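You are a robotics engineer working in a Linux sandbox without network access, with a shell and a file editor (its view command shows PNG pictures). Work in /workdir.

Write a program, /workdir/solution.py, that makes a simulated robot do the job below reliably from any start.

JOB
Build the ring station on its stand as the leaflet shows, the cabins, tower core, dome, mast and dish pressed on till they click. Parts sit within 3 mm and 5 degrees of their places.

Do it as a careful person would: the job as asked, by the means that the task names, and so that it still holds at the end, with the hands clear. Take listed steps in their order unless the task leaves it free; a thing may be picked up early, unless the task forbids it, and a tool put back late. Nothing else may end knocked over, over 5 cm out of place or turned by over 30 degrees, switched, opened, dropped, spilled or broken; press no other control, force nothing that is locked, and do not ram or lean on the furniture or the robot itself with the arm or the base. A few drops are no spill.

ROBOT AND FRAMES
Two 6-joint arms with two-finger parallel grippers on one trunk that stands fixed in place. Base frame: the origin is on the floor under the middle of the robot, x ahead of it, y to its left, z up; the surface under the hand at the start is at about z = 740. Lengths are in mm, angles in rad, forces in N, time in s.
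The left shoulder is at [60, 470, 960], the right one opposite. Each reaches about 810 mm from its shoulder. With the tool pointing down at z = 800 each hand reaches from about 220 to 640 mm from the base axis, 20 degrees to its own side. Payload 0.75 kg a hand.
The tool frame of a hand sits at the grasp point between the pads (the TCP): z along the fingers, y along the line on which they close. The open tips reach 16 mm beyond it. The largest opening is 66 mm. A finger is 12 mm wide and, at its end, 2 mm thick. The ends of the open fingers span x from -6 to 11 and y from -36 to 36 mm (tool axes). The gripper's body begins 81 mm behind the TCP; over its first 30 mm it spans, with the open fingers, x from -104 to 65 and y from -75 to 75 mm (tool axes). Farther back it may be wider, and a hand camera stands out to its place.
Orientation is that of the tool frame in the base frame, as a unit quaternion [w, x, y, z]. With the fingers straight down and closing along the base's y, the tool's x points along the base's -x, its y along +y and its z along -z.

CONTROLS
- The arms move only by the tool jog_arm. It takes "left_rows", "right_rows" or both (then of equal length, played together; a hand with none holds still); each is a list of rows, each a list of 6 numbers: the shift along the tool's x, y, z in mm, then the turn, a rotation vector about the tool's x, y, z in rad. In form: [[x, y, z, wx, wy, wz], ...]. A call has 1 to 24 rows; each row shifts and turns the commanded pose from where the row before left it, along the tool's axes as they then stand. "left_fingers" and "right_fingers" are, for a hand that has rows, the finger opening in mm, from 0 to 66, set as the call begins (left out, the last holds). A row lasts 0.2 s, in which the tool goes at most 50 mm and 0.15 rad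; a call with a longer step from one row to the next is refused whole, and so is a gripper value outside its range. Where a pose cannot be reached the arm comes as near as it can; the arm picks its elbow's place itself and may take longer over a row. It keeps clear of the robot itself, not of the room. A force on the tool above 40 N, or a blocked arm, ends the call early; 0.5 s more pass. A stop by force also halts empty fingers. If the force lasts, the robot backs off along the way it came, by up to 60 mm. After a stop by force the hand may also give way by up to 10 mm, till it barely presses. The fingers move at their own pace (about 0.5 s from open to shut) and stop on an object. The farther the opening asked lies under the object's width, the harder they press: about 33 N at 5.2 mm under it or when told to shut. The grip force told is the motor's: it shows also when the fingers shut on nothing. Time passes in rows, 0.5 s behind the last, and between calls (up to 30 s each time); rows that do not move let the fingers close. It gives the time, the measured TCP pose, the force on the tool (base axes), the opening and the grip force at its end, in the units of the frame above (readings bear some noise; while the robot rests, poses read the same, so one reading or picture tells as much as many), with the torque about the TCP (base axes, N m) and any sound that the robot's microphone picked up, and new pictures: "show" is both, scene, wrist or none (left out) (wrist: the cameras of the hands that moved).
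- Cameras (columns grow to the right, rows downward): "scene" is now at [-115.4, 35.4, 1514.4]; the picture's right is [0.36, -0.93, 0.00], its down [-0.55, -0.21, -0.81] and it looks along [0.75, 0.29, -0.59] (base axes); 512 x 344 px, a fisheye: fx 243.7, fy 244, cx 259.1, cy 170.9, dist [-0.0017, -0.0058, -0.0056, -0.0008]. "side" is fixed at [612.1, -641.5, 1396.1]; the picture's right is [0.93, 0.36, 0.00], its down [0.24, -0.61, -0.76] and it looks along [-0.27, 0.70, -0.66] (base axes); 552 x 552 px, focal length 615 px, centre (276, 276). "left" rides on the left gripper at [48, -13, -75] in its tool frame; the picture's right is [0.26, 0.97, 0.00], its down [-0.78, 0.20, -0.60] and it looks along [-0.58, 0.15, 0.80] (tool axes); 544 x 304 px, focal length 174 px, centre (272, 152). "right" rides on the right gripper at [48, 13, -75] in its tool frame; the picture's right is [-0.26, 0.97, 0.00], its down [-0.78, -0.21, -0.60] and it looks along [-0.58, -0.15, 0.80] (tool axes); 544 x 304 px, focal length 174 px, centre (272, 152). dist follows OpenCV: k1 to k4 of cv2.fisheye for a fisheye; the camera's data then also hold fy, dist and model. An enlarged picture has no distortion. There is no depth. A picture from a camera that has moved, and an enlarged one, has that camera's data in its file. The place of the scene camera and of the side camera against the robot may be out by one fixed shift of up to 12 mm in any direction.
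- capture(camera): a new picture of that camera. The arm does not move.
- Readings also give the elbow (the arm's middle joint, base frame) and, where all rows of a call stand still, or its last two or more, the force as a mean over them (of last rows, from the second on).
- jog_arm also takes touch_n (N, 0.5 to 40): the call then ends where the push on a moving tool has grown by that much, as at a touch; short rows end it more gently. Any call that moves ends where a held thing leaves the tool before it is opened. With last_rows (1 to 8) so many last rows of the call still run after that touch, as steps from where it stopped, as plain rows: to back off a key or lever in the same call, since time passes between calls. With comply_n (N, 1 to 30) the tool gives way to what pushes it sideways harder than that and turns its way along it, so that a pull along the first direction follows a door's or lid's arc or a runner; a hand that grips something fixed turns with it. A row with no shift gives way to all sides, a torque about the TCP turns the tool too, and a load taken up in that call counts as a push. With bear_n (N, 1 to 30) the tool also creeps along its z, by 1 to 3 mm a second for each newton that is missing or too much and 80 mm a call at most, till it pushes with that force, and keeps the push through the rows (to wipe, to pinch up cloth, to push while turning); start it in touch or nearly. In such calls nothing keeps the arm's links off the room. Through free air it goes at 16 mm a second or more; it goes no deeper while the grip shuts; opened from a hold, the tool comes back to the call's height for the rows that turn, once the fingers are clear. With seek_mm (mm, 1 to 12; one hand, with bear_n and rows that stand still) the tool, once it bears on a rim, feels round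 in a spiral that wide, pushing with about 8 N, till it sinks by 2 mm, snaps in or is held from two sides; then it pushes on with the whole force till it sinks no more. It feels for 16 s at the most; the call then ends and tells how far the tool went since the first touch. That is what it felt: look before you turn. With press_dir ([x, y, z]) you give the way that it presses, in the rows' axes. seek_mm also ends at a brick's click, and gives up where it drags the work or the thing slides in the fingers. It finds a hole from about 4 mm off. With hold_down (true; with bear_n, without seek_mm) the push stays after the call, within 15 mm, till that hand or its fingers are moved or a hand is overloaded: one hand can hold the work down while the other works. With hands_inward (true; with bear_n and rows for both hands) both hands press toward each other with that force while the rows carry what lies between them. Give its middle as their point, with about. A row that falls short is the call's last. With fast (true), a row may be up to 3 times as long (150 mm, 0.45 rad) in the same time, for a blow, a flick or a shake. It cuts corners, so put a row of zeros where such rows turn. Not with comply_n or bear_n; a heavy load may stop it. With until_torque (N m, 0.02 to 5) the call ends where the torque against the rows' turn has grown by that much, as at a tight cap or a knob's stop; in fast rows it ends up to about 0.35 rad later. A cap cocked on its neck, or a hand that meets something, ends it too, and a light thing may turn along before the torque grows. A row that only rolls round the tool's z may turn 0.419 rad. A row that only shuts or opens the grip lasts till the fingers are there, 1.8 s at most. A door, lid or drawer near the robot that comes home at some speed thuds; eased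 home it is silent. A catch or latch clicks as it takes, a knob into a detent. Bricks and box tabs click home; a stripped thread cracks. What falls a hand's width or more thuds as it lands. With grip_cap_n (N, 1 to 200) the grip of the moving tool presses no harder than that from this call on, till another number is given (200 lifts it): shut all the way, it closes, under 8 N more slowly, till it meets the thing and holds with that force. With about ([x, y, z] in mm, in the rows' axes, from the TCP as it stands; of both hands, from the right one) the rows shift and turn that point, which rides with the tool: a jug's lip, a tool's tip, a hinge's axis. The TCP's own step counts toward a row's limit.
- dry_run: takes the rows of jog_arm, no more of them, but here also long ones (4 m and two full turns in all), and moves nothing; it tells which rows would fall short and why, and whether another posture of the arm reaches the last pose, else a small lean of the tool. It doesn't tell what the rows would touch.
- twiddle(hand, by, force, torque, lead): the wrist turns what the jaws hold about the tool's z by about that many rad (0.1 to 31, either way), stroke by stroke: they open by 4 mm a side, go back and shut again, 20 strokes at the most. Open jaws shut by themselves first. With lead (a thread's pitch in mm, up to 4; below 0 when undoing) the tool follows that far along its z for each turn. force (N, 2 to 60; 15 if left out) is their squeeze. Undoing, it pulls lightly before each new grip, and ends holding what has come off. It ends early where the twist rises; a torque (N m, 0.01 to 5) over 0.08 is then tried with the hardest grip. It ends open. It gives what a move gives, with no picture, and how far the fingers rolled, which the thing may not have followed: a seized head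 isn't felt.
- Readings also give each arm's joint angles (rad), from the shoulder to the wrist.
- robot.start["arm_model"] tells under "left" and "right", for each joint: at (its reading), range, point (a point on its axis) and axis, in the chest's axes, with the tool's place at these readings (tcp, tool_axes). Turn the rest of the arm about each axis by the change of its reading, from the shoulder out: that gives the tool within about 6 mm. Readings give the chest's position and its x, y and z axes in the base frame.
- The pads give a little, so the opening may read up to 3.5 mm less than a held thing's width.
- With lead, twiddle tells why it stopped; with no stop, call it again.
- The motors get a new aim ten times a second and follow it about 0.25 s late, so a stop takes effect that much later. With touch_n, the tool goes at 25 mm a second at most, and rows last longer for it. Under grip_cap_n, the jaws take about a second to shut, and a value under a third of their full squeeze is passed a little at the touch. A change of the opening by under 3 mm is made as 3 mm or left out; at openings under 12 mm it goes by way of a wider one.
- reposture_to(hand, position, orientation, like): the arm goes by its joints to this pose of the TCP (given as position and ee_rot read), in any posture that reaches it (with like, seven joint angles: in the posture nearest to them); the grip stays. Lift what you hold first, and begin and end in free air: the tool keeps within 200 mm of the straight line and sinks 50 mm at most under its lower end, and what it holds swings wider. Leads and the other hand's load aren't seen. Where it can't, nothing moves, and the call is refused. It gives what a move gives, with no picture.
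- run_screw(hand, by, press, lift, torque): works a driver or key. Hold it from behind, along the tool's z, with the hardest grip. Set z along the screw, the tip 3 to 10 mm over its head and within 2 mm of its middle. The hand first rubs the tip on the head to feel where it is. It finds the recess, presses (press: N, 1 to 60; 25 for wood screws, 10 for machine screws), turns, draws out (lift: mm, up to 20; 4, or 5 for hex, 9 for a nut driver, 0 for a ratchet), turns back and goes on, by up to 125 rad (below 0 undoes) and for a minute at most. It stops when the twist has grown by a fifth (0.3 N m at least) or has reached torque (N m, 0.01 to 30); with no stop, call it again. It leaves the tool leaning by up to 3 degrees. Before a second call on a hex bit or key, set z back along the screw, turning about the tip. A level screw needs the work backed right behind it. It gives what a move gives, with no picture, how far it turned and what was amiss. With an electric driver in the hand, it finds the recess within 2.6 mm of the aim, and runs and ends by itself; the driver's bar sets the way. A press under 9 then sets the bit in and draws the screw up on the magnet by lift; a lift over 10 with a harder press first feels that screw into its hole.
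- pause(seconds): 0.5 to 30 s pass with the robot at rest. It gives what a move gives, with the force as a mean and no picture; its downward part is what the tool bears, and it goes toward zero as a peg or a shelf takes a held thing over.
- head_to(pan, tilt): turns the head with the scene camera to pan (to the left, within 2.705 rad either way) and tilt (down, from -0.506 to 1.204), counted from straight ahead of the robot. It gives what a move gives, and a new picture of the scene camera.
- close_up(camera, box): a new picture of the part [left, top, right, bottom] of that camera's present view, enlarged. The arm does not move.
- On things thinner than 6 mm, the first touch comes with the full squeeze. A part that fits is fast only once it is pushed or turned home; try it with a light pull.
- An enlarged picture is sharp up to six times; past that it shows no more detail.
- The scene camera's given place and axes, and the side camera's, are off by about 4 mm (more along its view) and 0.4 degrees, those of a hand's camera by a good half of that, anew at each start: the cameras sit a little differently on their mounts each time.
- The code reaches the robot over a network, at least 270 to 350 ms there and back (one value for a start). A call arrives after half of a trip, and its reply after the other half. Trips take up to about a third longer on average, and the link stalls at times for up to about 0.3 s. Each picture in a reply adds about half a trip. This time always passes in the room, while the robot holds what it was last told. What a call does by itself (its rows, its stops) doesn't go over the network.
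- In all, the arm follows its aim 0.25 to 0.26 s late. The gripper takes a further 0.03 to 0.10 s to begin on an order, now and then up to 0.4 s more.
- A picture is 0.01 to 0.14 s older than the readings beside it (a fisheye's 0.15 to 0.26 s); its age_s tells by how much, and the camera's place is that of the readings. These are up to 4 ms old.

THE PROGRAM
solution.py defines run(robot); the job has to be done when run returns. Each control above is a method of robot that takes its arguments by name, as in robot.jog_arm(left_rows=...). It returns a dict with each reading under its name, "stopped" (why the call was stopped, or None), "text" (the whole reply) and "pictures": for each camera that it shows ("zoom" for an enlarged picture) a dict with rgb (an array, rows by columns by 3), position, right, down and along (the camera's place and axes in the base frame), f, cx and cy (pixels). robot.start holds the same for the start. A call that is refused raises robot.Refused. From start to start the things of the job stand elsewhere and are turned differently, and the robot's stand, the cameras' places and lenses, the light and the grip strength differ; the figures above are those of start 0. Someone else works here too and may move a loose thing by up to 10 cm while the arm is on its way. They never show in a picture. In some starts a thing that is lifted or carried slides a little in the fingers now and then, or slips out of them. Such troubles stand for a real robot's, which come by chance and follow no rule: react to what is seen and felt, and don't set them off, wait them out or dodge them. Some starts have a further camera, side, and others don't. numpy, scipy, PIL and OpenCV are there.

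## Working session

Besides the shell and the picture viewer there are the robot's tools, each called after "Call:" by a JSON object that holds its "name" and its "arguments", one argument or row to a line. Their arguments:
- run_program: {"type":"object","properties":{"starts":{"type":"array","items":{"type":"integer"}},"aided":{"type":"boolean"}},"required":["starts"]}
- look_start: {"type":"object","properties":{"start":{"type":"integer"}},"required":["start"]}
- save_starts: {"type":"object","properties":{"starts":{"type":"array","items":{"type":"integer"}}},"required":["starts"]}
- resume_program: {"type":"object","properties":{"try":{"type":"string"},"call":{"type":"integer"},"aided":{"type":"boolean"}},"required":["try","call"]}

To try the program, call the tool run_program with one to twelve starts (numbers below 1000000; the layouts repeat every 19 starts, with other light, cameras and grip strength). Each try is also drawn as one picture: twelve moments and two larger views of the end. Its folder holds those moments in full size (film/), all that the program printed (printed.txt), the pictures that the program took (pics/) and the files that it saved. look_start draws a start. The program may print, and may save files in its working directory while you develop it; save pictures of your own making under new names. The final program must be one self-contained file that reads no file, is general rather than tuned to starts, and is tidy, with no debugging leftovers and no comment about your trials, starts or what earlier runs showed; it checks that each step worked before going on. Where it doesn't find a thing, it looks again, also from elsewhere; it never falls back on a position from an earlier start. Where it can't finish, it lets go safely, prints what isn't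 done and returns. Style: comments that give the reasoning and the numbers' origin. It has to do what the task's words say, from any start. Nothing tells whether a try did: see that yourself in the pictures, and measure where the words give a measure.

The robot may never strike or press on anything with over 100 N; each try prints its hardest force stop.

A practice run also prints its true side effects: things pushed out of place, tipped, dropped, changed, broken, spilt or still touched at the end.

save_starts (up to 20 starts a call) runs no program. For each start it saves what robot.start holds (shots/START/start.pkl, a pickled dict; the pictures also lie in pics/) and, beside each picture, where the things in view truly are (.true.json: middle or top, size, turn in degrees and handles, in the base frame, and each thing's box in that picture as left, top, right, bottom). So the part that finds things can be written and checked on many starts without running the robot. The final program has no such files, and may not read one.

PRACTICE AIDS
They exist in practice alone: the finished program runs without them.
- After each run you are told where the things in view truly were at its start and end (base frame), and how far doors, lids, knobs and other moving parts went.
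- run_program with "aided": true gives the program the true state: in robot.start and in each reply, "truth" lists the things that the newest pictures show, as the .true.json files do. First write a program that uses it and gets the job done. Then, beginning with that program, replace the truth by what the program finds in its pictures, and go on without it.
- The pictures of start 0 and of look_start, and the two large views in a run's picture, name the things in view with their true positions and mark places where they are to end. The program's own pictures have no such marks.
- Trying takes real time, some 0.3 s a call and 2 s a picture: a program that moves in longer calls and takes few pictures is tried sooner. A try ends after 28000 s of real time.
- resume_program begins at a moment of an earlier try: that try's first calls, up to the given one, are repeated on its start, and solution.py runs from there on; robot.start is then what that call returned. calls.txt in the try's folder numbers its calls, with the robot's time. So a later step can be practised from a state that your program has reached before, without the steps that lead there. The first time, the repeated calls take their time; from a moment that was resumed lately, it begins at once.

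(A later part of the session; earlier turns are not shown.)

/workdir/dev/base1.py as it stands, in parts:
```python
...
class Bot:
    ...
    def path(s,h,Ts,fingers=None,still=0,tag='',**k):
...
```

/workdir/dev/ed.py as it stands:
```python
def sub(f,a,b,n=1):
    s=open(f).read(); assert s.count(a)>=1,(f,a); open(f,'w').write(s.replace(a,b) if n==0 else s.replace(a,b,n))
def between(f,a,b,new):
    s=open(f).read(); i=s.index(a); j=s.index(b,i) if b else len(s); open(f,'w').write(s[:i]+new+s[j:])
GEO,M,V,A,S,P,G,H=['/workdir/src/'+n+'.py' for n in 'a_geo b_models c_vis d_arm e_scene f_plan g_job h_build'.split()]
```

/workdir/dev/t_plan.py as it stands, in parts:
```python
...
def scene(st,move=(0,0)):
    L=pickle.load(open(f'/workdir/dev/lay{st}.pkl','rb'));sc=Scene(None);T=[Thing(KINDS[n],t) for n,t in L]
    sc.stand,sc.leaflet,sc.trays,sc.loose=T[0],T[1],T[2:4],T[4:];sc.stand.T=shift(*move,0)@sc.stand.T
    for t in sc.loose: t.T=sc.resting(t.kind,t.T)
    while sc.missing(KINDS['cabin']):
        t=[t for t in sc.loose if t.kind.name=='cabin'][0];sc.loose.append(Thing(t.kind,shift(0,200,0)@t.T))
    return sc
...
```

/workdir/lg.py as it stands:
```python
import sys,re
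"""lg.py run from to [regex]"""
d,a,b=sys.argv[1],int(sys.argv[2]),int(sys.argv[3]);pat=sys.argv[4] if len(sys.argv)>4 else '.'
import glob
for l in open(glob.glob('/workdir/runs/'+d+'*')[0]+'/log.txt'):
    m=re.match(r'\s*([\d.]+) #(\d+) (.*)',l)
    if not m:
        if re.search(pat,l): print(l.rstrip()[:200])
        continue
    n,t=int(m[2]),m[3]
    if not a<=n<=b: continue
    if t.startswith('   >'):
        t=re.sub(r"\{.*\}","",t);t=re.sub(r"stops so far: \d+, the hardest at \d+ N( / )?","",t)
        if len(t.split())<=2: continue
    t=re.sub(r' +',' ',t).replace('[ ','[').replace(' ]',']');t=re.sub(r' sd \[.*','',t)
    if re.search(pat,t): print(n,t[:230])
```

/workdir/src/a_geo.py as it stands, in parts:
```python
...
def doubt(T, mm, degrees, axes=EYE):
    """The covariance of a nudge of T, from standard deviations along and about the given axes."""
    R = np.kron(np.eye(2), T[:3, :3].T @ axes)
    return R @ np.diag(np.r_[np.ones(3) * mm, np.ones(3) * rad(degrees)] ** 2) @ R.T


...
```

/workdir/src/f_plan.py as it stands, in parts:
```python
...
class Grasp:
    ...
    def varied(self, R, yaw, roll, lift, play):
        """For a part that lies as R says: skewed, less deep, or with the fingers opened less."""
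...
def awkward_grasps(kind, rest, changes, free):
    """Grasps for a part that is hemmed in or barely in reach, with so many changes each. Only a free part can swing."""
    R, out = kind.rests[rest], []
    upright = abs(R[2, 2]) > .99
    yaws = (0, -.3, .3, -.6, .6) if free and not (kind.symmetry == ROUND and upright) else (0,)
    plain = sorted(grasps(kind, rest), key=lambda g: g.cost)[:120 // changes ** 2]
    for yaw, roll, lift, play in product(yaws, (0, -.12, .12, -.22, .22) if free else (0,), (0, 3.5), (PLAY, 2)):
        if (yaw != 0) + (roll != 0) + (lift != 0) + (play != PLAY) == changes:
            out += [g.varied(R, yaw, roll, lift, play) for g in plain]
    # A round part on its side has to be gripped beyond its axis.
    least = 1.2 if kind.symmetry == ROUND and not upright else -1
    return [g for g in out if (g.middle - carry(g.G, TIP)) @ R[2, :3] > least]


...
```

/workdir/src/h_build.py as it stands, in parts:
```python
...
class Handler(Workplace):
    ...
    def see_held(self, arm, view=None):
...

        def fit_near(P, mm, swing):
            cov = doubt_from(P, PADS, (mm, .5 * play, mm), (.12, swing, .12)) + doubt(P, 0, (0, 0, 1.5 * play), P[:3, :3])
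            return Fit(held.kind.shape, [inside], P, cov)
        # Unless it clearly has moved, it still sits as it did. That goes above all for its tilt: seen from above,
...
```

```bash
cd /workdir; python3 lg.py 041_start29 369 430 'pick|second|at grasp|gripped|TROUBLE|inspect' | cut -c1-125; for r in runs/0[2-4]*; do python3 lg.py $(basename $r) 0 3000 'pick |gripped|held' 2>/dev/null | grep -A2 -E "skew \[.*[1-9].*\] \[" | cut -c1-110; done | head -80
```

```text
376 inspect cabin match 0.89 n 454 [-0.09 -0.2 -0.66] tilt 0.1
376 pick right cabin cost 8.0 lean 35 width 41.5 skew [0. 0. -17.19] [419.04 116.16 749.43] 
380 second match 0.88 n 454 [-0.31 0.23 -0.17]
386 at grasp [-0.05 0.24 1.61 -0.47 0.13 -0.04] [-5.4 -7.6 1.5]
387 gripped 44.8
389 TROUBLE the cabin was not caught
413 inspect cabin match 0.87 n 454 [-0.03 -0.11 -0.81] tilt 0.0
413 pick right cabin cost 8.5 lean 35 width 41.5 skew [0. 0. -17.19] [419.84 118.18 749.27] 
417 second match 0.91 n 454 [-0.15 0.11 0.06]
423 at grasp [1.11 1.57 1.79 0.04 -0.23 -0.08] [-3.4 -4.2 2.4]
424 gripped 44.3
426 TROUBLE the cabin was not caught
236 pick left segment cost 26.6 lean 34 width 17 skew [0. 0. -34.38] [663.22 128.82 744.17] relay
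247 gripped 16.8
251 held match 0.93 n 335 [5.34 -0.54 4.31 -0.49 0.2 1.37]
238 pick left segment cost 20.9 lean 35 width 17 skew [0. 0. -34.38] [710.41 274.06 744.93] relay
248 gripped 16.4
253 held match 0.87 n 378 [13.11 -0.41 1.49 -0.19 39.02 4.26]
645 pick right mast cost 13.2 lean 8 width 9.6 skew [34.19 0. 3.59] [416.14 -218.42 747.05] 
655 gripped 12.2
679 pick right mast cost 16.5 lean 15 width 9.6 skew [17.09 0. 1.8] [411.79 -213.47 746.64] relay
690 gripped 11.5
695 held match 0.76 n 272 [-1.1 0.49 -0.94 1.24 0.69 -3.15] true [-0.7 -1.8 1.1] t 95
239 pick left segment cost 40.7 lean 34 width 17 skew [0. 0. -34.38] [720.32 284.04 744.71] relay
249 gripped 16.4
253 held match 0.89 n 314 [4.28 -1.04 4.79 -3.99 0.42 3.14] true [1.8 6.6 -0.9] t 1
--
715 pick right mast cost 15.6 lean 17 width 9.6 skew [-1.32 0. 12.54] [625.15 -178.23 748.84] 
725 gripped 8.4
730 held match 0.78 n 264 [-0.09 0.27 -0.49 0.12 1.4 -0.05] true [-0.1 -0.5 -0.] t 0
638 pick right mast cost 13.5 lean 8 width 9.6 skew [34.19 0. 3.59] [416.23 -218.58 746.5] 
646 gripped 12.2
670 pick right mast cost 17.0 lean 15 width 9.6 skew [34.19 0. 3.59] [411.22 -213.92 746.98] relay
678 gripped 12.3
703 pick right mast cost 16.2 lean 28 width 9.6 skew [34.19 0. 3.59] [408.66 -214.36 747.54] 
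711 gripped 8.4
714 held match 0.74 n 279 [-0.08 0.15 -0.11 0.11 4.23 0.05] true [-0.1 -1.6 1.4] t 93
239 pick left segment cost 27.1 lean 34 width 17 skew [0. 0. -34.38] [663.6 128.82 744.43] relay
249 gripped 17.0
251 held match 0.85 n 340 [7.27 0.3 7.26 -3.52 0.48 3.57] true [3. 3.3 -2.3] t 1
254 pick right segment cost 6.4 lean 35 width 17 skew [0. 0. -17.19] [348.77 154.31 749.84] 
264 gripped 16.2
266 held match 0.88 n 335 [1.51 -0.55 0.82 -1.42 -0.92 2.01] true [1.1 1.8 0.2] t 2
--
387 pick right segment cost 41.1 lean 47 width 17 skew [0. -0. 17.19] [445.24 -2.88 761.99] relay
395 gripped 16.5
397 held match 0.73 n 206 [1.66 0.49 -4.61 1.33 6.3 -1.76] true [4.3 0.9 2.2] t 140
578 pick left cabin cost 48.3 lean 25 width 19 skew [17.19 0. -0.] [366.67 46.38 748.87] relay
588 gripped 17.4
592 held match 0.40 n 320 [0.52 1.59 -1.66 -3.58 -0.04 -0.21] true [7. -4.2 22.9] t 84
685 pick right mast cost 13.0 lean 14 width 9.6 skew [34.19 0. 3.59] [416.29 -219.2 747.31] 
691 gripped 12.2
716 pick right mast cost 14.2 lean 7 width 9.6 skew [17.09 0. 1.8] [412.23 -215.48 747.23] relay
724 gripped 11.6
727 held match 0.81 n 310 [-0.02 0.48 -5.28 0.58 -3.5 -3.02] true [-0.5 -1.2 3.9] t 100
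261 pick left segment cost 26.9 lean 34 width 17 skew [0. 0. -34.38] [663.9 128.88 743.99] relay
272 gripped 16.3
274 held match 0.86 n 338 [5.84 0.58 6.02 -3.96 0.5 4.49] true [0.8 3.3 -1.4] t 3
218 pick left segment cost 40.7 lean 34 width 17 skew [0. 0. -34.38] [720.22 283.93 745.43] relay
227 gripped 15.7
229 held match 0.70 n 278 [-3.38 0.74 -2.91 -0.11 -0.96 -3.35] true [10.5 2.7 -2.1] t 1
705 pick right cabin cost 8.4 lean 42 width 19.7 skew [0. 0. 34.38] [421.31 115.19 750.08] 
711 gripped 19.6
713 held match 0.80 n 481 [2.21 0.24 1.75 -1.43 2.31 1.71]
376 pick right cabin cost 8.0 lean 35 width 41.5 skew [0. 0. -17.19] [419.04 116.16 749.43] 
387 gripped 44.8
413 pick right cabin cost 8.5 lean 35 width 41.5 skew [0. 0. -17.19] [419.84 118.18 749.27] 
424 gripped 44.3
452 pick left cabin cost 5.8 lean 14 width 19.7 skew [0. 0. 0.] [548.54 112.63 750.04] relay
```

```bash
cd /workdir; python3 - <<'EOF'
import sys;sys.path.insert(0,'/workdir/dev')
from ed import *
sub(H,"doubt(P, 0, (0, 0, 1.5 * play), P[:3, :3])","doubt(P, 0, (0, 0, 1.5 * play), (P @ inv(held.source))[:3, :3])")
sub(H,"""        def fit_near(P, mm, swing):
""","""        def fit_near(P, mm, swing):
            \"\"\"It may also be turned a little about what was the vertical when it was taken.\"\"\"
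""")
sub(P,"""            out += [g.varied(R, yaw, roll, lift, play) for g in plain]
""","""            out += [g.varied(R, yaw, roll, lift, play) for g in plain if not yaw or g.width < 30]      # a wider part jams instead
""")
EOF
cat > solution.py <<'EOF'
import sys; sys.path[:0]=['/workdir/src','/workdir/dev']
import devrun
def run(robot): devrun.run(robot,most=8)
EOF
cd dev; timeout 500 python3 fake.py 3 2 | tail -8
```

```text
(no output)
```

```bash
cd /workdir/dev; cat fake.py; ls; tail -5 log.txt /tmp/fake/log.txt 2>/dev/null
```

```text
"""dev only: a crude stand-in for the robot that catches Python errors. No physics; Fit is replaced by the identity."""
from dv import *
import devrun, h_build, g_job, e_scene, c_vis, d_arm
from h_build import *
from t_plan import scene, FR
class F:
    Refused=ValueError
    def __init__(s):
        s.start=FR.start;s.A={n:Arm(FR,n) for n in('left','right')};s.T={n:a.forward(a.q) for n,a in s.A.items()};s.o=dict(left=66,right=66);s.t=0;s.b=None
    def rep(s):
        r=dict(stopped=None,text='heard: snap' if np.random.rand()<.1 else '',time_s=s.t)
        for n,a in s.A.items():
            q=a.inverse(s.T[n]);q=q+a.lag(q).mean(0)
            r.update({n+'_joint angles':np.insert(q,2,0),n+'_position':a.forward(q)[:3,3],n+'_opening':s.o[n],n+'_wrist_force':[0,0,0],n+'_wrist_torque':[0,0,0],n+'_gripper_force':0})
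        return r
    def jog_arm(s,**k):
        for n in s.A:
            rows=k.get(n+'_rows',[]);assert len(rows)<=24
            for row in rows:
                assert norm(row[:3])<=50 and norm(row[3:])<=.15,row
                s.T[n]=nudge(s.T[n],row);s.t+=.2
            if n+'_fingers' in k: s.o[n]=k[n+'_fingers'] or s.o[n]-2*PLAY
        s.t+=.85;return s.rep()
    def reposture_to(s,hand,position,orientation,like):
        s.T[hand]=pose(Rotation.from_quat(np.roll(orientation,-1)).as_matrix(),position);s.t+=1.05;return s.rep()
    def pause(s,seconds): return s.rep()
    def close_up(s,camera,box):
        a=s.A[camera];q=a.inverse(s.T[camera]);C=a.forward(q+a.lag(q).mean(0))@a.eye_read;s.t+=.5;k=544/(box[2]-box[0])
        return dict(pictures=dict(zoom=dict(rgb=np.zeros((304,544,3),np.uint8),f=174*k,cx=(272-box[0])*k,cy=(152-box[1])*k,right=C[:3,0],down=C[:3,1],along=C[:3,2],position=C[:3,3])),text='')
def init(self,shape,views,prior,cov,start=None,first=0):
    self.T,self.cov,self.match,self.rim,self.count,self.score=prior,cov/100,.9,.9,200,1
Fit.__init__=init;c_vis.sweep=lambda shape,T,view,reach:(1,T)
def survey(self,*a): pass
st=int(sys.argv[1])
def first(self):
    s=scene(st);self.stand,self.leaflet,self.trays,self.loose=s.stand,s.leaflet,s.trays,s.loose
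Scene.first_survey=first;Scene.find_parts=survey;Scene.survey=survey;Scene.stand_seen=lambda s:s.stand.T
os.system('rm -rf /tmp/fake;mkdir /tmp/fake');sc=scene(st);scene=lambda st:sc;os.chdir('/tmp/fake');devrun.KEEP=False;devrun.draw=lambda *a:np.zeros((2,2,3),np.uint8)
sys.path.insert(0,'/workdir');import solution
devrun.run(F(),hook=solution.hook if len(sys.argv)>3 else None,stop=lambda b,n:len(b.scene.built)>=int(sys.argv[2]))
__pycache__
base0.py
base1.py
build.py
calib_fit.py
calib_obs.py
col.py
collect.py
devrun.py
dims.py
dims2.py
dv.py
ed.py
fake.py
fit0.py
geo.py
kin.py
kp.py
lag.py
lag2.py
lay0.pkl
lay1.pkl
lay2.pkl
lay3.pkl
lay4.pkl
lay5.pkl
lay6.pkl
lay7.pkl
lay8.pkl
lay9.pkl
models.py
plot.py
presses.py
rec.py
t_dbg.py
t_dbg2.py
t_fail.py
t_fit.py
t_hp.py
t_mos.py
t_none.py
t_none2.py
t_pan.py
t_panel.py
t_panel2.py
t_panel3.py
t_plan.py
t_press.py
t_press2.py
t_press3.py
t_press4.py
t_st.py
t_st2.py
t_sur.py
t_tilt.py
t_tilt2.py
t_tilt3.py
t_tray.py
```

```bash
tail -4 /tmp/fake/log.txt | cut -c1-200; grep -c Traceback /tmp/fake/log.txt
```

```text
 252.9 #162 station match 0.90 n 200 [-0.  0.  0.  0.  0.  0.]
 252.9 #162 placed segment clicked match 0.90 n 200 [ 0. -0.  0.  0.  0.  0.]
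 252.9 #162 == checkpoint segment 2 cpu 15
 252.9 #162 end cpu 15 mem 152
0
```

Call:
{"name": "run_program", "arguments": {
  "starts": [30,31,32,33,34,35,36,37]
}}

```text
start 30: the program ran to its end; ended at 1283 s after 855 calls; force stops 0; side effects: none; picture: runs/042_start30/film.png
truly, at the start (base frame, mm): station stand middle [418.0, -61.0, 773.0], turned -15.0 degrees; ring segment middle [609.0, 189.0, 745.0], turned 63.0 degrees; cabin middle [493.0, 228.0, 754.0], turned 106.0 degrees; ring segment middle [438.0, 237.0, 750.0], turned -89.0 degrees; cabin middle [470.0, 108.0, 754.0], turned 169.0 degrees; ring segment middle [380.0, 236.0, 750.0], turned -89.0 degrees; cabin middle [365.0, 121.0, 754.0], turned -89.0 degrees; ring segment middle [322.0, 235.0, 750.0], turned -89.0 degrees; cabin middle [301.0, 121.0, 754.0], turned -89.0 degrees; deck ring middle [421.0, -349.0, 750.0], turned 79.0 degrees; solar panel middle [496.0, -245.0, 785.0], turned -90.0 degrees; solar panel middle [496.0, -335.0, 785.0], turned -90.0 degrees; tower core middle [415.0, -214.0, 759.0], turned -53.0 degrees; dome middle [298.0, -267.0, 756.0], turned 57.0 degrees; mast middle [415.0, -274.0, 751.0], turned 134.0 degrees; radar dish middle [319.0, -341.0, 754.0], turned -33.0 degrees
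truly, at the end (base frame, mm): station stand middle [417.0, -62.0, 773.0], turned -14.0 degrees; ring segment middle [454.0, -124.0, 793.0], turned -149.0 degrees; cabin middle [340.0, -42.0, 807.0], turned 166.0 degrees; ring segment middle [381.0, 1.0, 793.0], turned 31.0 degrees; cabin middle [437.0, 16.0, 807.0], turned -104.0 degrees; ring segment middle [480.0, -25.0, 793.0], turned -59.0 degrees; cabin middle [495.0, -81.0, 807.0], turned 166.0 degrees; ring segment middle [355.0, -98.0, 793.0], turned 121.0 degrees; cabin middle [398.0, -139.0, 807.0], turned 76.0 degrees; deck ring middle [417.0, -61.0, 837.0], turned 130.0 degrees; solar panel middle [464.0, -73.0, 827.0], turned -14.0 degrees; solar panel middle [371.0, -50.0, 827.0], turned -14.0 degrees; tower core middle [417.0, -62.0, 820.0], turned -8.0 degrees; dome middle [417.0, -62.0, 854.0], turned -115.0 degrees; mast middle [417.0, -62.0, 877.0], turned -78.0 degrees; radar dish middle [417.0, -62.0, 900.0], turned 165.0 degrees
[]

start 31: the program ran to its end; ended at 1475 s after 973 calls; force stops 0; side effects: none; picture: runs/042_start31/film.png
truly, at the start (base frame, mm): station stand middle [486.0, -4.0, 773.0], turned 0.0 degrees; ring segment middle [554.0, 273.0, 750.0], turned -90.0 degrees; cabin middle [548.0, 180.0, 754.0], turned 67.0 degrees; ring segment middle [496.0, 273.0, 750.0], turned -90.0 degrees; cabin middle [486.0, 159.0, 754.0], turned -90.0 degrees; ring segment middle [438.0, 273.0, 750.0], turned -90.0 degrees; cabin middle [422.0, 159.0, 754.0], turned -90.0 degrees; ring segment middle [380.0, 272.0, 750.0], turned -90.0 degrees; cabin middle [358.0, 158.0, 754.0], turned -90.0 degrees; deck ring middle [467.0, -295.0, 750.0], turned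 -85.0 degrees; solar panel middle [533.0, -202.0, 785.0], turned -85.0 degrees; solar panel middle [541.0, -292.0, 785.0], turned -85.0 degrees; tower core middle [482.0, -218.0, 759.0], turned -123.0 degrees; dome middle [330.0, -203.0, 756.0], turned -97.0 degrees; mast middle [552.0, -138.0, 751.0], turned 113.0 degrees; radar dish middle [351.0, -291.0, 754.0], turned -136.0 degrees
truly, at the end (base frame, mm): station stand middle [486.0, -5.0, 773.0], turned 2.0 degrees; ring segment middle [535.0, 48.0, 793.0], turned -43.0 degrees; cabin middle [566.0, -2.0, 807.0], turned 2.0 degrees; ring segment middle [433.0, 44.0, 793.0], turned 47.0 degrees; cabin middle [488.0, -85.0, 807.0], turned 92.0 degrees; ring segment middle [436.0, -58.0, 793.0], turned 137.0 degrees; cabin middle [406.0, -8.0, 807.0], turned 2.0 degrees; ring segment middle [538.0, -54.0, 793.0], turned -133.0 degrees; cabin middle [483.0, 75.0, 807.0], turned 92.0 degrees; deck ring middle [486.0, -5.0, 837.0], turned -128.0 degrees; solar panel middle [534.0, -2.0, 827.0], turned -178.0 degrees; solar panel middle [438.0, -5.0, 827.0], turned 2.0 degrees; tower core middle [486.0, -5.0, 820.0], turned -76.0 degrees; dome middle [486.0, -5.0, 854.0], turned 105.0 degrees; mast middle [486.0, -5.0, 877.0], turned 69.0 degrees; radar dish middle [486.0, -5.0, 900.0], turned 75.0 degrees
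[]

start 32: the program ran to its end; ended at 419 s after 261 calls; force stops 0; side effects: none; picture: runs/042_start32/film.png
truly, at the start (base frame, mm): station stand middle [477.0, -59.0, 773.0], turned -92.0 degrees; ring segment middle [550.0, 242.0, 750.0], turned -93.0 degrees; cabin middle [540.0, 129.0, 754.0], turned -93.0 degrees; ring segment middle [492.0, 246.0, 750.0], turned -93.0 degrees; cabin middle [476.0, 132.0, 754.0], turned -93.0 degrees; ring segment middle [435.0, 249.0, 750.0], turned -93.0 degrees; cabin middle [412.0, 136.0, 754.0], turned -93.0 degrees; ring segment middle [377.0, 252.0, 750.0], turned -93.0 degrees; cabin middle [329.0, 195.0, 754.0], turned -10.0 degrees; deck ring middle [472.0, -332.0, 750.0], turned -90.0 degrees; solar panel middle [546.0, -245.0, 785.0], turned -90.0 degrees; solar panel middle [546.0, -335.0, 785.0], turned -90.0 degrees; tower core middle [501.0, -265.0, 759.0], turned 129.0 degrees; dome middle [410.0, -254.0, 756.0], turned -109.0 degrees; mast middle [277.0, -368.0, 746.0], turned 131.0 degrees; radar dish middle [346.0, -334.0, 754.0], turned 56.0 degrees
truly, at the end (base frame, mm): station stand middle [477.0, -59.0, 773.0], turned -92.0 degrees; ring segment middle [565.0, 233.0, 750.0], turned -94.0 degrees; cabin middle [551.0, 119.0, 754.0], turned -94.0 degrees; ring segment middle [507.0, 237.0, 750.0], turned -93.0 degrees; cabin middle [487.0, 124.0, 754.0], turned -94.0 degrees; ring segment middle [448.0, 240.0, 750.0], turned -92.0 degrees; cabin middle [423.0, 129.0, 754.0], turned -94.0 degrees; ring segment middle [391.0, 246.0, 750.0], turned -94.0 degrees; cabin middle [342.0, 189.0, 754.0], turned -12.0 degrees; deck ring middle [472.0, -332.0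, 750.0], turned -90.0 degrees; solar panel middle [546.0, -245.0, 785.0], turned -90.0 degrees; solar panel middle [546.0, -335.0, 785.0], turned -90.0 degrees; tower core middle [501.0, -265.0, 759.0], turned 129.0 degrees; dome middle [410.0, -254.0, 756.0], turned -109.0 degrees; mast middle [277.0, -368.0, 746.0], turned 131.0 degrees; radar dish middle [346.0, -334.0, 754.0], turned 56.0 degrees
['4 segment not fitted', '4 cabin not fitted', '1 core not fitted', '1 deck not fitted', '1 dome not fitted', '1 mast not fitted', '1 dish not fitted', '2 panel not fitted']

start 33: the program ran to its end; ended at 1332 s after 851 calls; force stops 0; side effects: none; picture: runs/042_start33/film.png
truly, at the start (base frame, mm): station stand middle [477.0, -56.0, 773.0], turned -84.0 degrees; ring segment middle [608.0, 238.0, 750.0], turned -94.0 degrees; cabin middle [596.0, 125.0, 754.0], turned -94.0 degrees; ring segment middle [550.0, 242.0, 750.0], turned -94.0 degrees; cabin middle [532.0, 129.0, 754.0], turned -94.0 degrees; ring segment middle [492.0, 246.0, 750.0], turned -94.0 degrees; cabin middle [468.0, 133.0, 754.0], turned -94.0 degrees; ring segment middle [408.0, 271.0, 750.0], turned 51.0 degrees; cabin middle [415.0, 183.0, 754.0], turned -83.0 degrees; deck ring middle [522.0, -332.0, 750.0], turned -90.0 degrees; solar panel middle [596.0, -245.0, 785.0], turned -90.0 degrees; solar panel middle [596.0, -335.0, 785.0], turned -90.0 degrees; tower core middle [523.0, -269.0, 759.0], turned 91.0 degrees; dome middle [453.0, -283.0, 756.0], turned -16.0 degrees; mast middle [438.0, -407.0, 746.0], turned -132.0 degrees; radar dish middle [361.0, -319.0, 749.0], turned -50.0 degrees
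truly, at the end (base frame, mm): station stand middle [477.0, -56.0, 773.0], turned -85.0 degrees; ring segment middle [532.0, -102.0, 793.0], turned -130.0 degrees; cabin middle [483.0, -135.0, 807.0], turned -85.0 degrees; ring segment middle [523.0, 0.0, 793.0], turned -40.0 degrees; cabin middle [470.0, 24.0, 807.0], turned -85.0 degrees; ring segment middle [421.0, -9.0, 793.0], turned 50.0 degrees; cabin middle [556.0, -49.0, 807.0], turned 5.0 degrees; ring segment middle [430.0, -111.0, 793.0], turned 140.0 degrees; cabin middle [397.0, -63.0, 807.0], turned 6.0 degrees; deck ring middle [476.0, -56.0, 837.0], turned 138.0 degrees; solar panel middle [471.0, -8.0, 827.0], turned -85.0 degrees; solar panel middle [481.0, -104.0, 827.0], turned -85.0 degrees; tower core middle [477.0, -56.0, 820.0], turned 136.0 degrees; dome middle [477.0, -56.0, 854.0], turned -172.0 degrees; mast middle [477.0, -56.0, 877.0], turned -86.0 degrees; radar dish middle [477.0, -56.0, 900.0], turned 153.0 degrees
[]

start 34: the program ran to its end; ended at 1224 s after 807 calls; force stops 0; side effects: none; picture: runs/042_start34/film.png
truly, at the start (base frame, mm): station stand middle [429.0, -14.0, 773.0], turned -92.0 degrees; ring segment middle [551.0, 294.0, 750.0], turned -90.0 degrees; cabin middle [548.0, 180.0, 754.0], turned -90.0 degrees; ring segment middle [493.0, 293.0, 750.0], turned -90.0 degrees; cabin middle [484.0, 179.0, 754.0], turned -90.0 degrees; ring segment middle [435.0, 293.0, 750.0], turned -90.0 degrees; cabin middle [420.0, 179.0, 754.0], turned -90.0 degrees; ring segment middle [377.0, 292.0, 750.0], turned -90.0 degrees; cabin middle [334.0, 187.0, 754.0], turned 31.0 degrees; deck ring middle [484.0, -293.0, 750.0], turned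 -72.0 degrees; solar panel middle [540.0, -196.0, 785.0], turned -92.0 degrees; solar panel middle [537.0, -286.0, 785.0], turned -92.0 degrees; tower core middle [507.0, -197.0, 759.0], turned -48.0 degrees; dome middle [428.0, -194.0, 756.0], turned -127.0 degrees; mast middle [379.0, -266.0, 751.0], turned 143.0 degrees; radar dish middle [341.0, -345.0, 749.0], turned 17.0 degrees
truly, at the end (base frame, mm): station stand middle [429.0, -14.0, 773.0], turned -92.0 degrees; ring segment middle [380.0, 39.0, 793.0], turned 43.0 degrees; cabin middle [509.0, -16.0, 807.0], turned 178.0 degrees; ring segment middle [482.0, 36.0, 793.0], turned -47.0 degrees; cabin middle [426.0, -93.0, 807.0], turned -92.0 degrees; ring segment middle [376.0, -63.0, 793.0], turned 133.0 degrees; cabin middle [349.0, -11.0, 807.0], turned -2.0 degrees; ring segment middle [478.0, -66.0, 793.0], turned -137.0 degrees; cabin middle [432.0, 66.0, 807.0], turned -92.0 degrees; deck ring middle [429.0, -14.0, 837.0], turned -173.0 degrees; solar panel middle [431.0, 34.0, 827.0], turned -92.0 degrees; solar panel middle [428.0, -61.0, 827.0], turned 88.0 degrees; tower core middle [429.0, -14.0, 820.0], turned -46.0 degrees; dome middle [429.0, -14.0, 854.0], turned 91.0 degrees; mast middle [429.0, -14.0, 877.0], turned -77.0 degrees; radar dish middle [429.0, -14.0, 900.0], turned -149.0 degrees
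[]

start 35: the program ran to its end; ended at 810 s after 368 calls; force stops 0; side effects: none; picture: runs/042_start35/film.png
truly, at the start (base frame, mm): station stand middle [501.0, 41.0, 773.0], turned -94.0 degrees; ring segment middle [725.0, 335.0, 745.0], turned 97.0 degrees; cabin middle [596.0, 212.0, 754.0], turned -90.0 degrees; ring segment middle [542.0, 326.0, 750.0], turned -90.0 degrees; cabin middle [532.0, 212.0, 754.0], turned -90.0 degrees; ring segment middle [484.0, 326.0, 750.0], turned -90.0 degrees; cabin middle [468.0, 212.0, 754.0], turned -90.0 degrees; ring segment middle [387.0, 324.0, 750.0], turned 87.0 degrees; cabin middle [404.0, 212.0, 754.0], turned -90.0 degrees; deck ring middle [522.0, -232.0, 750.0], turned -90.0 degrees; solar panel middle [596.0, -145.0, 785.0], turned -90.0 degrees; solar panel middle [596.0, -235.0, 785.0], turned -90.0 degrees; tower core middle [480.0, -139.0, 759.0], turned -151.0 degrees; dome middle [554.0, -140.0, 756.0], turned -125.0 degrees; mast middle [437.0, -159.0, 751.0], turned -147.0 degrees; radar dish middle [381.0, -260.0, 754.0], turned -1.0 degrees
truly, at the end (base frame, mm): station stand middle [501.0, 41.0, 773.0], turned -94.0 degrees; ring segment middle [458.0, 251.0, 761.0], turned -31.0 degrees; cabin middle [596.0, 212.0, 754.0], turned -90.0 degrees; ring segment middle [454.0, 96.0, 793.0], turned 41.0 degrees; cabin middle [541.0, 208.0, 754.0], turned -88.0 degrees; ring segment middle [556.0, 88.0, 793.0], turned -50.0 degrees; cabin middle [468.0, 212.0, 754.0], turned -90.0 degrees; ring segment middle [446.0, -6.0, 793.0], turned 131.0 degrees; cabin middle [404.0, 212.0, 754.0], turned -90.0 degrees; deck ring middle [522.0, -232.0, 750.0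], turned -90.0 degrees; solar panel middle [596.0, -145.0, 785.0], turned -90.0 degrees; solar panel middle [596.0, -235.0, 785.0], turned -90.0 degrees; tower core middle [480.0, -139.0, 759.0], turned -151.0 degrees; dome middle [554.0, -140.0, 756.0], turned -125.0 degrees; mast middle [437.0, -159.0, 751.0], turned -147.0 degrees; radar dish middle [381.0, -260.0, 754.0], turned -1.0 degrees
['1 segment not fitted', '4 cabin not fitted', '1 core not fitted', '1 deck not fitted', '1 dome not fitted', '1 mast not fitted', '1 dish not fitted', '2 panel not fitted']

start 36: the program ran to its end; ended at 1525 s after 946 calls; force stops 0; side effects: none; picture: runs/042_start36/film.png
truly, at the start (base frame, mm): station stand middle [518.0, -54.0, 773.0], turned -89.0 degrees; ring segment middle [600.0, 226.0, 750.0], turned -90.0 degrees; cabin middle [596.0, 112.0, 754.0], turned -90.0 degrees; ring segment middle [542.0, 226.0, 750.0], turned -90.0 degrees; cabin middle [532.0, 112.0, 754.0], turned -90.0 degrees; ring segment middle [484.0, 226.0, 750.0], turned -90.0 degrees; cabin middle [468.0, 112.0, 754.0], turned -90.0 degrees; ring segment middle [428.0, 238.0, 750.0], turned 99.0 degrees; cabin middle [394.0, 150.0, 754.0], turned -70.0 degrees; deck ring middle [458.0, -313.0, 750.0], turned -115.0 degrees; solar panel middle [596.0, -245.0, 785.0], turned -90.0 degrees; solar panel middle [596.0, -335.0, 785.0], turned -90.0 degrees; tower core middle [391.0, -295.0, 759.0], turned 21.0 degrees; dome middle [430.0, -232.0, 756.0], turned -90.0 degrees; mast middle [430.0, -192.0, 754.0], turned -178.0 degrees; radar dish middle [349.0, -229.0, 751.0], turned 107.0 degrees
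truly, at the end (base frame, mm): station stand middle [518.0, -54.0, 773.0], turned -89.0 degrees; ring segment middle [570.0, -104.0, 793.0], turned -134.0 degrees; cabin middle [517.0, 26.0, 807.0], turned -89.0 degrees; ring segment middle [466.0, -3.0, 793.0], turned 46.0 degrees; cabin middle [438.0, -55.0, 807.0], turned -179.0 degrees; ring segment middle [467.0, -106.0, 793.0], turned 136.0 degrees; cabin middle [519.0, -134.0, 807.0], turned 91.0 degrees; ring segment middle [568.0, -2.0, 793.0], turned -44.0 degrees; cabin middle [598.0, -53.0, 807.0], turned -179.0 degrees; deck ring middle [518.0, -54.0, 837.0], turned 22.0 degrees; solar panel middle [516.0, -6.0, 827.0], turned -89.0 degrees; solar panel middle [518.0, -102.0, 827.0], turned -89.0 degrees; tower core middle [518.0, -54.0, 820.0], turned 179.0 degrees; dome middle [518.0, -54.0, 854.0], turned 5.0 degrees; mast middle [518.0, -54.0, 877.0], turned 179.0 degrees; radar dish middle [518.0, -54.0, 900.0], turned -44.0 degrees
[]

start 37: the program ran to its end; ended at 1318 s after 855 calls; force stops 0; side effects: none; picture: runs/042_start37/film.png
truly, at the start (base frame, mm): station stand middle [489.0, 4.0, 773.0], turned -91.0 degrees; ring segment middle [600.0, 276.0, 750.0], turned -90.0 degrees; cabin middle [596.0, 162.0, 754.0], turned -90.0 degrees; ring segment middle [540.0, 294.0, 750.0], turned -97.0 degrees; cabin middle [532.0, 162.0, 754.0], turned -90.0 degrees; ring segment middle [484.0, 276.0, 750.0], turned -90.0 degrees; cabin middle [468.0, 162.0, 754.0], turned -90.0 degrees; ring segment middle [426.0, 276.0, 750.0], turned -90.0 degrees; cabin middle [381.0, 148.0, 754.0], turned -164.0 degrees; deck ring middle [490.0, -291.0, 750.0],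 turned 58.0 degrees; solar panel middle [596.0, -189.0, 785.0], turned -91.0 degrees; solar panel middle [595.0, -279.0, 785.0], turned -91.0 degrees; tower core middle [476.0, -194.0, 759.0], turned -139.0 degrees; dome middle [543.0, -204.0, 756.0], turned -180.0 degrees; mast middle [414.0, -303.0, 751.0], turned -154.0 degrees; radar dish middle [360.0, -248.0, 749.0], turned 32.0 degrees
truly, at the end (base frame, mm): station stand middle [488.0, 4.0, 773.0], turned -92.0 degrees; ring segment middle [538.0, -48.0, 793.0], turned -137.0 degrees; cabin middle [486.0, -76.0, 807.0], turned -92.0 degrees; ring segment middle [541.0, 53.0, 793.0], turned -47.0 degrees; cabin middle [408.0, 6.0, 807.0], turned 178.0 degrees; ring segment middle [439.0, 57.0, 793.0], turned 43.0 degrees; cabin middle [491.0, 84.0, 807.0], turned 89.0 degrees; ring segment middle [436.0, -46.0, 793.0], turned 133.0 degrees; cabin middle [568.0, 2.0, 807.0], turned 178.0 degrees; deck ring middle [488.0, 4.0, 837.0], turned -166.0 degrees; solar panel middle [491.0, 52.0, 827.0], turned -92.0 degrees; solar panel middle [487.0, -44.0, 827.0], turned -92.0 degrees; tower core middle [488.0, 4.0, 820.0], turned 179.0 degrees; dome middle [488.0, 4.0, 854.0], turned -120.0 degrees; mast middle [488.0, 4.0, 877.0], turned 75.0 degrees; radar dish middle [488.0, 4.0, 900.0], turned -171.0 degrees
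[]
```

```bash
cd /workdir; for s in 30 31 33 34 36 37; do echo == $s; python3 lg.py 042_start$s 0 3000 'TROUBLE|fallen|undone|Error|pop|thud|end cpu' | cut -c1-150; done; echo; python3 lg.py 042_start32 0 3000 '.' | grep -v calibrate | cut -c1-200 | head -70
```

```text
== 30
855 undone []
855 end cpu 94 mem 282
== 31
973 undone []
973 end cpu 104 mem 296
== 33
851 undone []
851 end cpu 102 mem 291
== 34
89 TROUBLE the segment has moved
807 undone []
807 end cpu 96 mem 300
== 36
195 TROUBLE stopped in row 7 (left hand): the held thing left the tool; the commanded pose is now the measured one
195 TROUBLE the segment slipped out
347 TROUBLE the cabin has moved
704 TROUBLE the dome has moved
946 undone []
946 end cpu 141 mem 319
== 37
855 undone []
855 end cpu 95 mem 304

39 stand moved [-0.16 0.14 0. 0. 0. 0.] [-0.46 -0.24 0.12 1.62 -1.05 1.07] [2.53 -2.72 -6.93] [4.53 -2.02 -3.31] [-0.75 -0.81 4.5]
66 stand moved [-0.02 0. 0. 0. 0. 0.] [-0.07 0.12 -0.08 -0.16 -0.44 0.14] [-0.16 0.07 0.98] [4.14 -1.85 -3.31] [1.79 -0.16 -3.88]
72 scan 15 [('cabi', 0.86), ('cabi', 0.79), ('cabi', 0.79), ('cabi', 0.7), ('segm', 0.95), ('segm', 0.94), ('segm', 0.96), ('segm', 0.93), ('deck', 0.88), ('dish', 0.69), ('mast', 0.82), ('dome', 0.83
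80 scan 15 [('cabi', 0.86), ('cabi', 0.79), ('cabi', 0.79), ('cabi', 0.7), ('segm', 0.95), ('segm', 0.94), ('segm', 0.96), ('segm', 0.93), ('deck', 0.88), ('dish', 0.78), ('mast', 0.82), ('dome', 0.83
80 == checkpoint segment 0 cpu 16
86 inspect segment match 0.90 n 500 [-0.06 -0.02 1.03] tilt 0.5
86 pick left segment cost 2.0 lean 28 width 17 skew [0. 0. 0.] [499.77 273.54 749.47] 
89 second match 0.85 n 351 [0.02 0.11 0.02]
95 at grasp [-0.68 0.44 -7.53 -0.2 0.06 0.24] [-6.9 5.2 16.5]
95 TROUBLE something keeps the hand from the segment
105 == checkpoint segment 0 cpu 21
109 inspect segment match 0.89 n 500 [-0.1 -0.07 0.99] tilt 0.5
109 pick left segment cost 2.0 lean 28 width 17 skew [0. 0. 0.] [441.9 276.85 749.44] 
113 second match 0.86 n 352 [-0.19 0.16 -0.03]
119 at grasp [-0.58 0.48 -7.56 -0.38 0.01 0.67] [-6.1 2.5 17.1]
119 TROUBLE something keeps the hand from the segment
129 == checkpoint segment 0 cpu 26
133 inspect segment match 0.89 n 500 [-0.13 0.01 0.71] tilt 0.5
133 pick left segment cost 2.0 lean 28 width 17 skew [0. 0. 0.] [383.92 280.44 749.16] 
136 second match 0.80 n 345 [0.06 -0.22 0.17]
141 at grasp [-0.64 0.33 -7.51 -0.13 -0.01 0.45] [-6. 2.1 20.4]
141 TROUBLE something keeps the hand from the segment
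151 == checkpoint segment 0 cpu 31
155 inspect segment match 0.93 n 475 [-0.04 0.01 0.31] tilt 0.0
155 pick left segment cost 1.9 lean 28 width 17 skew [0. 0. 0.] [558.37 266.5 748.74] 
159 second match 0.79 n 494 [1.48 0.12 2.79]
165 at grasp [-2.01 0.56 -5.56 0.89 0.26 -0.56] [-10.8 3.7 13.4]
165 TROUBLE something keeps the hand from the segment
175 == checkpoint segment 0 cpu 36
179 inspect segment match 0.94 n 477 [0.03 -0.06 0.02] tilt 0.0
179 pick left segment cost 3.0 lean 28 width 17 skew [0. 0. 0.] [503.19 268.2 748.47] 
182 second match 0.95 n 489 [0.8 0.15 0.55]
188 at grasp [-3.91 -0.01 -7.58 0.9 0.08 -0.15] [-6.8 3.1 19.7]
188 TROUBLE something keeps the hand from the segment
198 == checkpoint segment 0 cpu 41
202 inspect segment match 0.94 n 473 [-0. 0.02 0.2] tilt 0.0
202 pick left segment cost 3.2 lean 28 width 17 skew [0. 0. 0.] [449.2 269.95 748.65] 
206 second match 0.94 n 490 [0.66 -0.83 0.12]
212 at grasp [-3.42 1.7 -7.8 0.64 0.23 -0.1] [-9.2 5.5 22.8]
212 TROUBLE something keeps the hand from the segment
222 == checkpoint segment 0 cpu 47
226 inspect segment match 0.88 n 483 [-0.01 0.12 0.78] tilt 0.5
226 pick left segment cost 3.4 lean 21 width 17 skew [0. 0. 0.] [398.59 260.81 748.72] 
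230 second match 0.85 n 391 [-0.34 -0.26 -0.18]
236 at grasp [-1.36 0.34 -7.36 -0.21 0.01 0.57] [-8.7 5.9 23.4]
236 TROUBLE something keeps the hand from the segment
246 == checkpoint segment 0 cpu 52
250 inspect segment match 0.89 n 453 [-0.04 -0.01 0.47] tilt 0.4
250 pick left segment cost 3.7 lean 35 width 17 skew [0. 0. 0.] [570.9 216.09 749.41] 
253 second match 0.96 n 408 [0.41 0.09 0.54]
257 at grasp [-2.65 0.29 -7.54 1.13 0.2 -0.65] [-11.2 4. 13.8]
257 TROUBLE something keeps the hand from the segment
261 undone ['4 segment not fitted', '4 cabin not fitted', '1 core not fitted', '1 deck not fitted', '1 dome not fitted', '1 mast not fitted', '1 dish not fitted', '2 panel not fitted']
261 end cpu 56 mem 295
```

View /workdir/runs/042_start32/film.png

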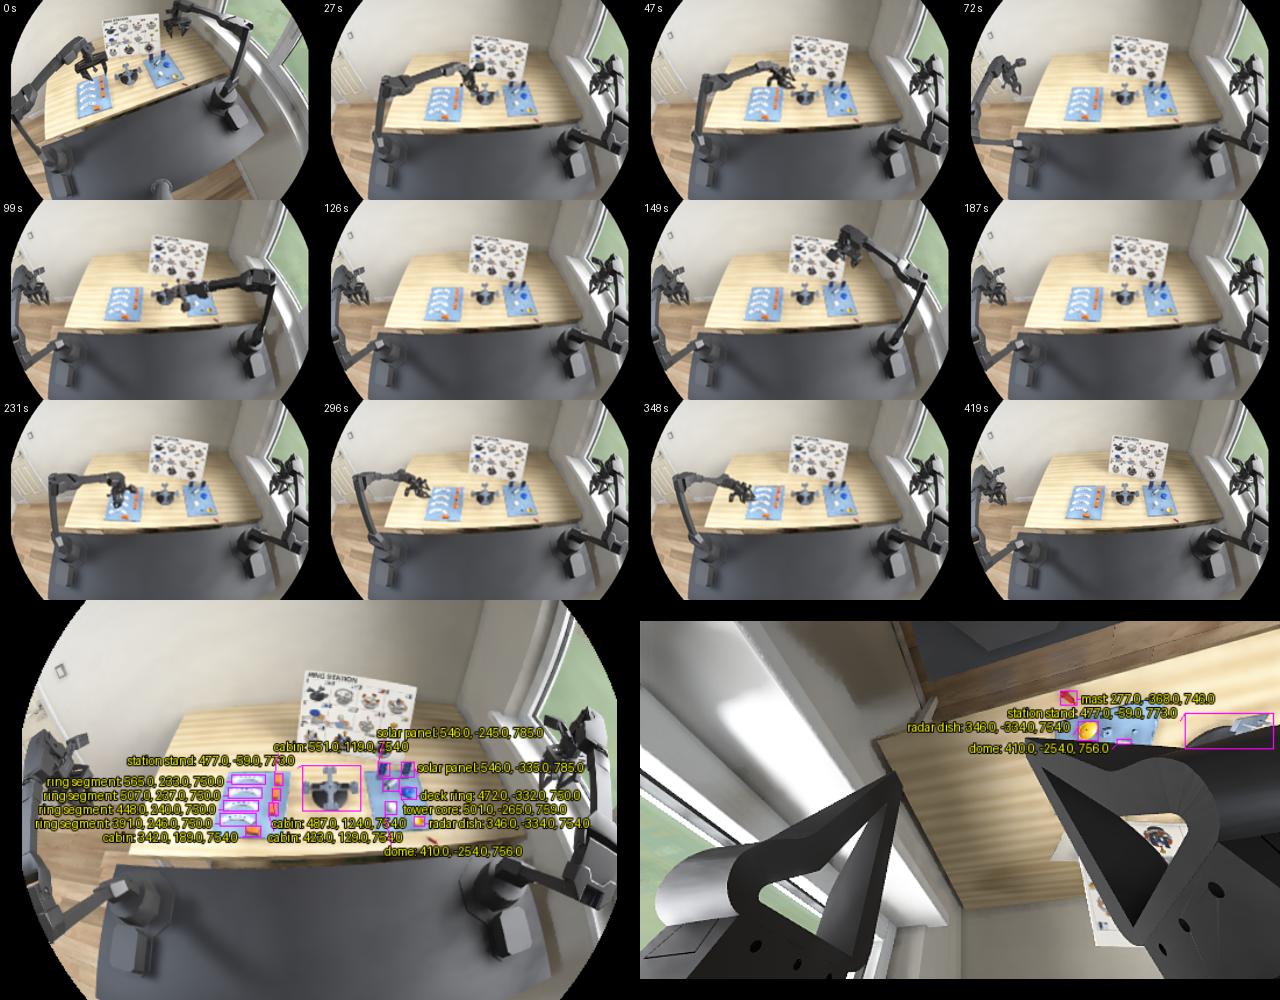

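```bash
cd /workdir; for r in runs/03[789]* runs/042*; do python3 lg.py $(basename $r) 0 100 'stand moved' | awk -v r=$(basename $r) '{s=$0; sub(/^[^]]*\]/,"",s); print r,s}'; done; ls runs/042_start32/pics | head -20
```

```text
037_start22  [-0.96 0.02 0.02 0.72 2.57 1.08] [0.04 0.09 2.16] [-8.38 0.07 -0.4] [4.67 -1.26 -2.99]
037_start22  [0.01 -0.08 0.25 0.06 1.1 2.09] [-0.39 0.08 0.71] [-10.83 -1.42 -0.4] [1.23 -1.7 -1.58]
037_start24  [0.91 0.17 0.18 -2.38 -3.24 -4.56] [0.86 0.14 -0.87] [16.73 3.25 -7.22] [0.42 1.02 1.72]
037_start24  [-0.11 0.03 -0.18 -0.63 1.36 1.03] [-0.01 -0.17 1.2] [8.73 -1.9 -7.22] [4.81 -0.88 0.73]
037_start25  [-1.24 -0.24 -0.02 4. -2.66 1.78] [-0. 0.55 -0.05] [7.42 -9.59 0.65] [-0.2 3.84 -1.35]
037_start25  [-1.8 -0.59 0.42 3.65 -1.28 -0.84] [-0.69 0.56 1.94] [7.9 -7.95 0.65] [0.86 0.15 -0.42]
037_start26  [0.67 -0.25 0.28 -1.53 -0.44 0.66] [0.31 -0.5 1.51] [-2.03 7.57 -2.41] [0.16 1.55 -2.18]
037_start26  [1.43 0.23 -0.22 -2.7 -1.84 0.27] [-0.55 -0.05 1.29] [2.33 10.3 -2.41] [1.8 -2.67 -1.82]
038_start10  [0.2 -0.06 0.09 -0.22 -0.3 1.2] [-0.06 -0.52 1.33] [-3.06 -0.52 -2.03] [-2.6 -2.09 -2.49]
038_start10  [-0.89 0.07 -0.37 2.52 0.72 1.48] [-0.77 0.07 0.57] [-2.19 0.49 -2.03] [0.21 -0.38 -1.81]
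038_start11  [0.18 0.04 -0.36 -0.5 -2.11 6.2] [0.08 0.97 1.01] [7.95 -0.37 -2.82] [-1.04 -3.34 -4.33]
038_start11  [2.16 0.4 -0.16 -6.67 -0.41 -2.83] [-0.07 -0.22 1.4] [1.35 -5.43 -2.82] [-0.19 2.61 -0.74]
038_start12  [-1.6 -0.47 0.3 5.3 -0.4 0.94] [-0.38 0.14 0.86] [-1.61 -8.12 1.42] [2.24 -2.51 -3.65]
038_start12  [0.04 0.01 -0.07 -0.01 -1.28 2.63] [0.07 0.23 0.63] [1.95 -5.04 1.42] [0.68 0.84 0.71]
038_start13  [-0.52 -0.12 -0.01 1.62 -1. 1.12] [-0.63 -0.42 0.86] [1.64 -0.22 2.04] [-0.97 3.16 -2.72]
038_start13  [-0.08 0.15 -0.17 -0.18 -0.42 0.44] [-0.79 0.2 1.23] [0.74 -0.41 2.04] [2.31 0.15 0.95]
038_start14  [0.27 -0.06 -0.26 1.08 0.35 1.39] [0.1 0.59 1.91] [0.09 5.5 -4.65] [-0.44 -1.18 -1.45]
038_start14  [0.84 0.26 -0.25 -1.73 -0.64 -3.13] [-0.22 -0.12 -0.61] [6.42 10.12 -4.65] [1.6 0.08 0.1]
038_start15  [-0.22 -0.31 0.39 1.42 -1.21 -0.4] [-0.64 -0.27 1.31] [-5.88 -0.11 2.25] [0.52 0.84 4.87]
038_start15  [0.71 0.11 0.04 -2.42 -0.65 4.18] [-0.51 0.12 0.8] [-5.04 -0.01 2.25] [-1.23 0.84 0.08]
038_start16  [-0.27 0.35 -0.6 0.11 3.56 -2.57] [-0.2 -0.89 1.5] [-13.81 5.66 -9.85] [-0.92 0.28 -0.61]
038_start16  [2.19 0.26 -0.41 -3.55 -1.25 6.11] [-0.49 0.09 0.1] [-9.61 9.14 -9.85] [2.04 0.79 -0.8]
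038_start17  [-1.09 -0.43 0.3 2.06 0.07 -0.57] [-1.46 0.66 1.57] [-1.52 -1.41 -8.13] [0.98 1.42 -0.71]
038_start17  [0.62 -0.08 0.15 -1.01 -1.56 4.18] [-0.35 -0.2 0.91] [-3.51 -2.85 -8.13] [-1.35 -0.18 1.15]
038_start18  [0.52 0.3 -0.7 -0.02 -1.61 3.37] [0.26 -0.5 2.08] [3.91 5.97 -0.53] [0.44 -1.98 0.29]
038_start18  [1. 0.46 -0.57 -2.09 -3.24 -0.8] [-0.45 -0.26 -0.7] [10.01 10.99 -0.53] [-0.74 1.34 -2.38]
039_start29  [-0.38 -0.07 0.11 -0.22 -0.34 1.02] [-0.75 0.19 0.78] [14.27 -7.23 -5.26] [1.21 -0.58 0.93]
039_start29  [-0.8 0.05 -0.39 2.52 0.7 1.32] [-0.52 0.05 0.98] [9.82 -10.48 -5.26] [-2.28 -2.01 -0.6]
042_start30  [0.28 0.02 -0.31 -0.46 -2.23 6.15] [0.22 0.44 0.78] [1.2 6.91 -1.77] [1.45 -0.85 -0.98]
042_start30  [2.03 0.36 -0.15 -6.71 -0.4 -2.73] [-0.3 0.09 1.67] [-3.49 3.09 -1.77] [5.17 0.5 -7.32]
042_start31  [-1.86 -0.53 0.32 5.32 -0.41 0.96] [-0.86 -0.49 1.48] [-8.18 -5.22 -2.63] [-0.34 -1.81 -1.79]
042_start31  [-0.04 0.05 -0.05 -0.02 -1.25 2.45] [-0.19 -0.3 0.33] [-6.47 -3.56 -2.63] [0.79 -0.77 -5.59]
042_start32  [-0.46 -0.24 0.12 1.62 -1.05 1.07] [2.53 -2.72 -6.93] [4.53 -2.02 -3.31] [-0.75 -0.81 4.5]
042_start32  [-0.07 0.12 -0.08 -0.16 -0.44 0.14] [-0.16 0.07 0.98] [4.14 -1.85 -3.31] [1.79 -0.16 -3.88]
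042_start33  [-0.16 -0.01 -0.28 1.04 0.39 1.17] [-0.95 -0.17 1.54] [-3.97 -2.52 -4.38] [2.53 -0.49 -1.68]
042_start33  [0.82 0.22 -0.2 -1.76 -0.65 -3.26] [-0.28 -0.13 0.] [-1.91 -1.18 -4.38] [4.4 -1.33 -1.99]
042_start34  [-1.13 -0.36 0.34 1.46 -1.34 -0.34] [-0.84 -0.49 2.44] [3.08 -8.38 -7.66] [-0.06 0.25 -0.64]
042_start34  [0.64 0.11 0.06 -2.46 -0.67 3.84] [-0.76 -0.13 0.82] [-3.38 -13.57 -7.66] [1.79 -0.25 -0.51]
042_start35  [-0.22 0.38 -0.61 0.13 3.58 -2.61] [-0.27 -0.02 1.54] [-9.07 0.48 -4.31] [0.79 0.83 -0.83]
042_start35  [2.23 0.23 -0.36 -3.54 -1.23 6.6] [-0.17 0.14 0.52] [-5.03 3.74 -4.31] [0.62 1.04 -2.9]
042_start36  [-0.3 -0.53 0.44 2.05 0.05 -0.52] [-0.9 0.54 1.1] [3.36 -6.55 -3.02] [-0.95 -0.65 0.09]
042_start36  [0.61 0.01 0.06 -1.02 -1.48 4.29] [-0.27 -0.13 0.88] [8.55 -2.49 -3.02] [1.52 -0.54 0.49]
042_start37  [0.19 0.3 -0.65 -0.05 -1.59 3.11] [0.31 0.33 1.68] [8.9 1.39 -0.79] [-0.31 -3.2 -4.85]
042_start37  [1.06 0.39 -0.53 -2.08 -3.37 -1.04] [-0.38 0.04 -0.1] [11.78 3.51 -0.79] [-0.86 -0.39 -1.29]
000_left.json
000_left.png
000_right.json
000_right.png
000_scene.json
000_scene.png
000_side.json
000_side.png
006_scene.json
006_scene.png
007_zoom.json
007_zoom.png
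008_zoom.json
008_zoom.png
009_zoom.json
009_zoom.png
010_zoom.json
010_zoom.png
011_zoom.json
011_zoom.png
```

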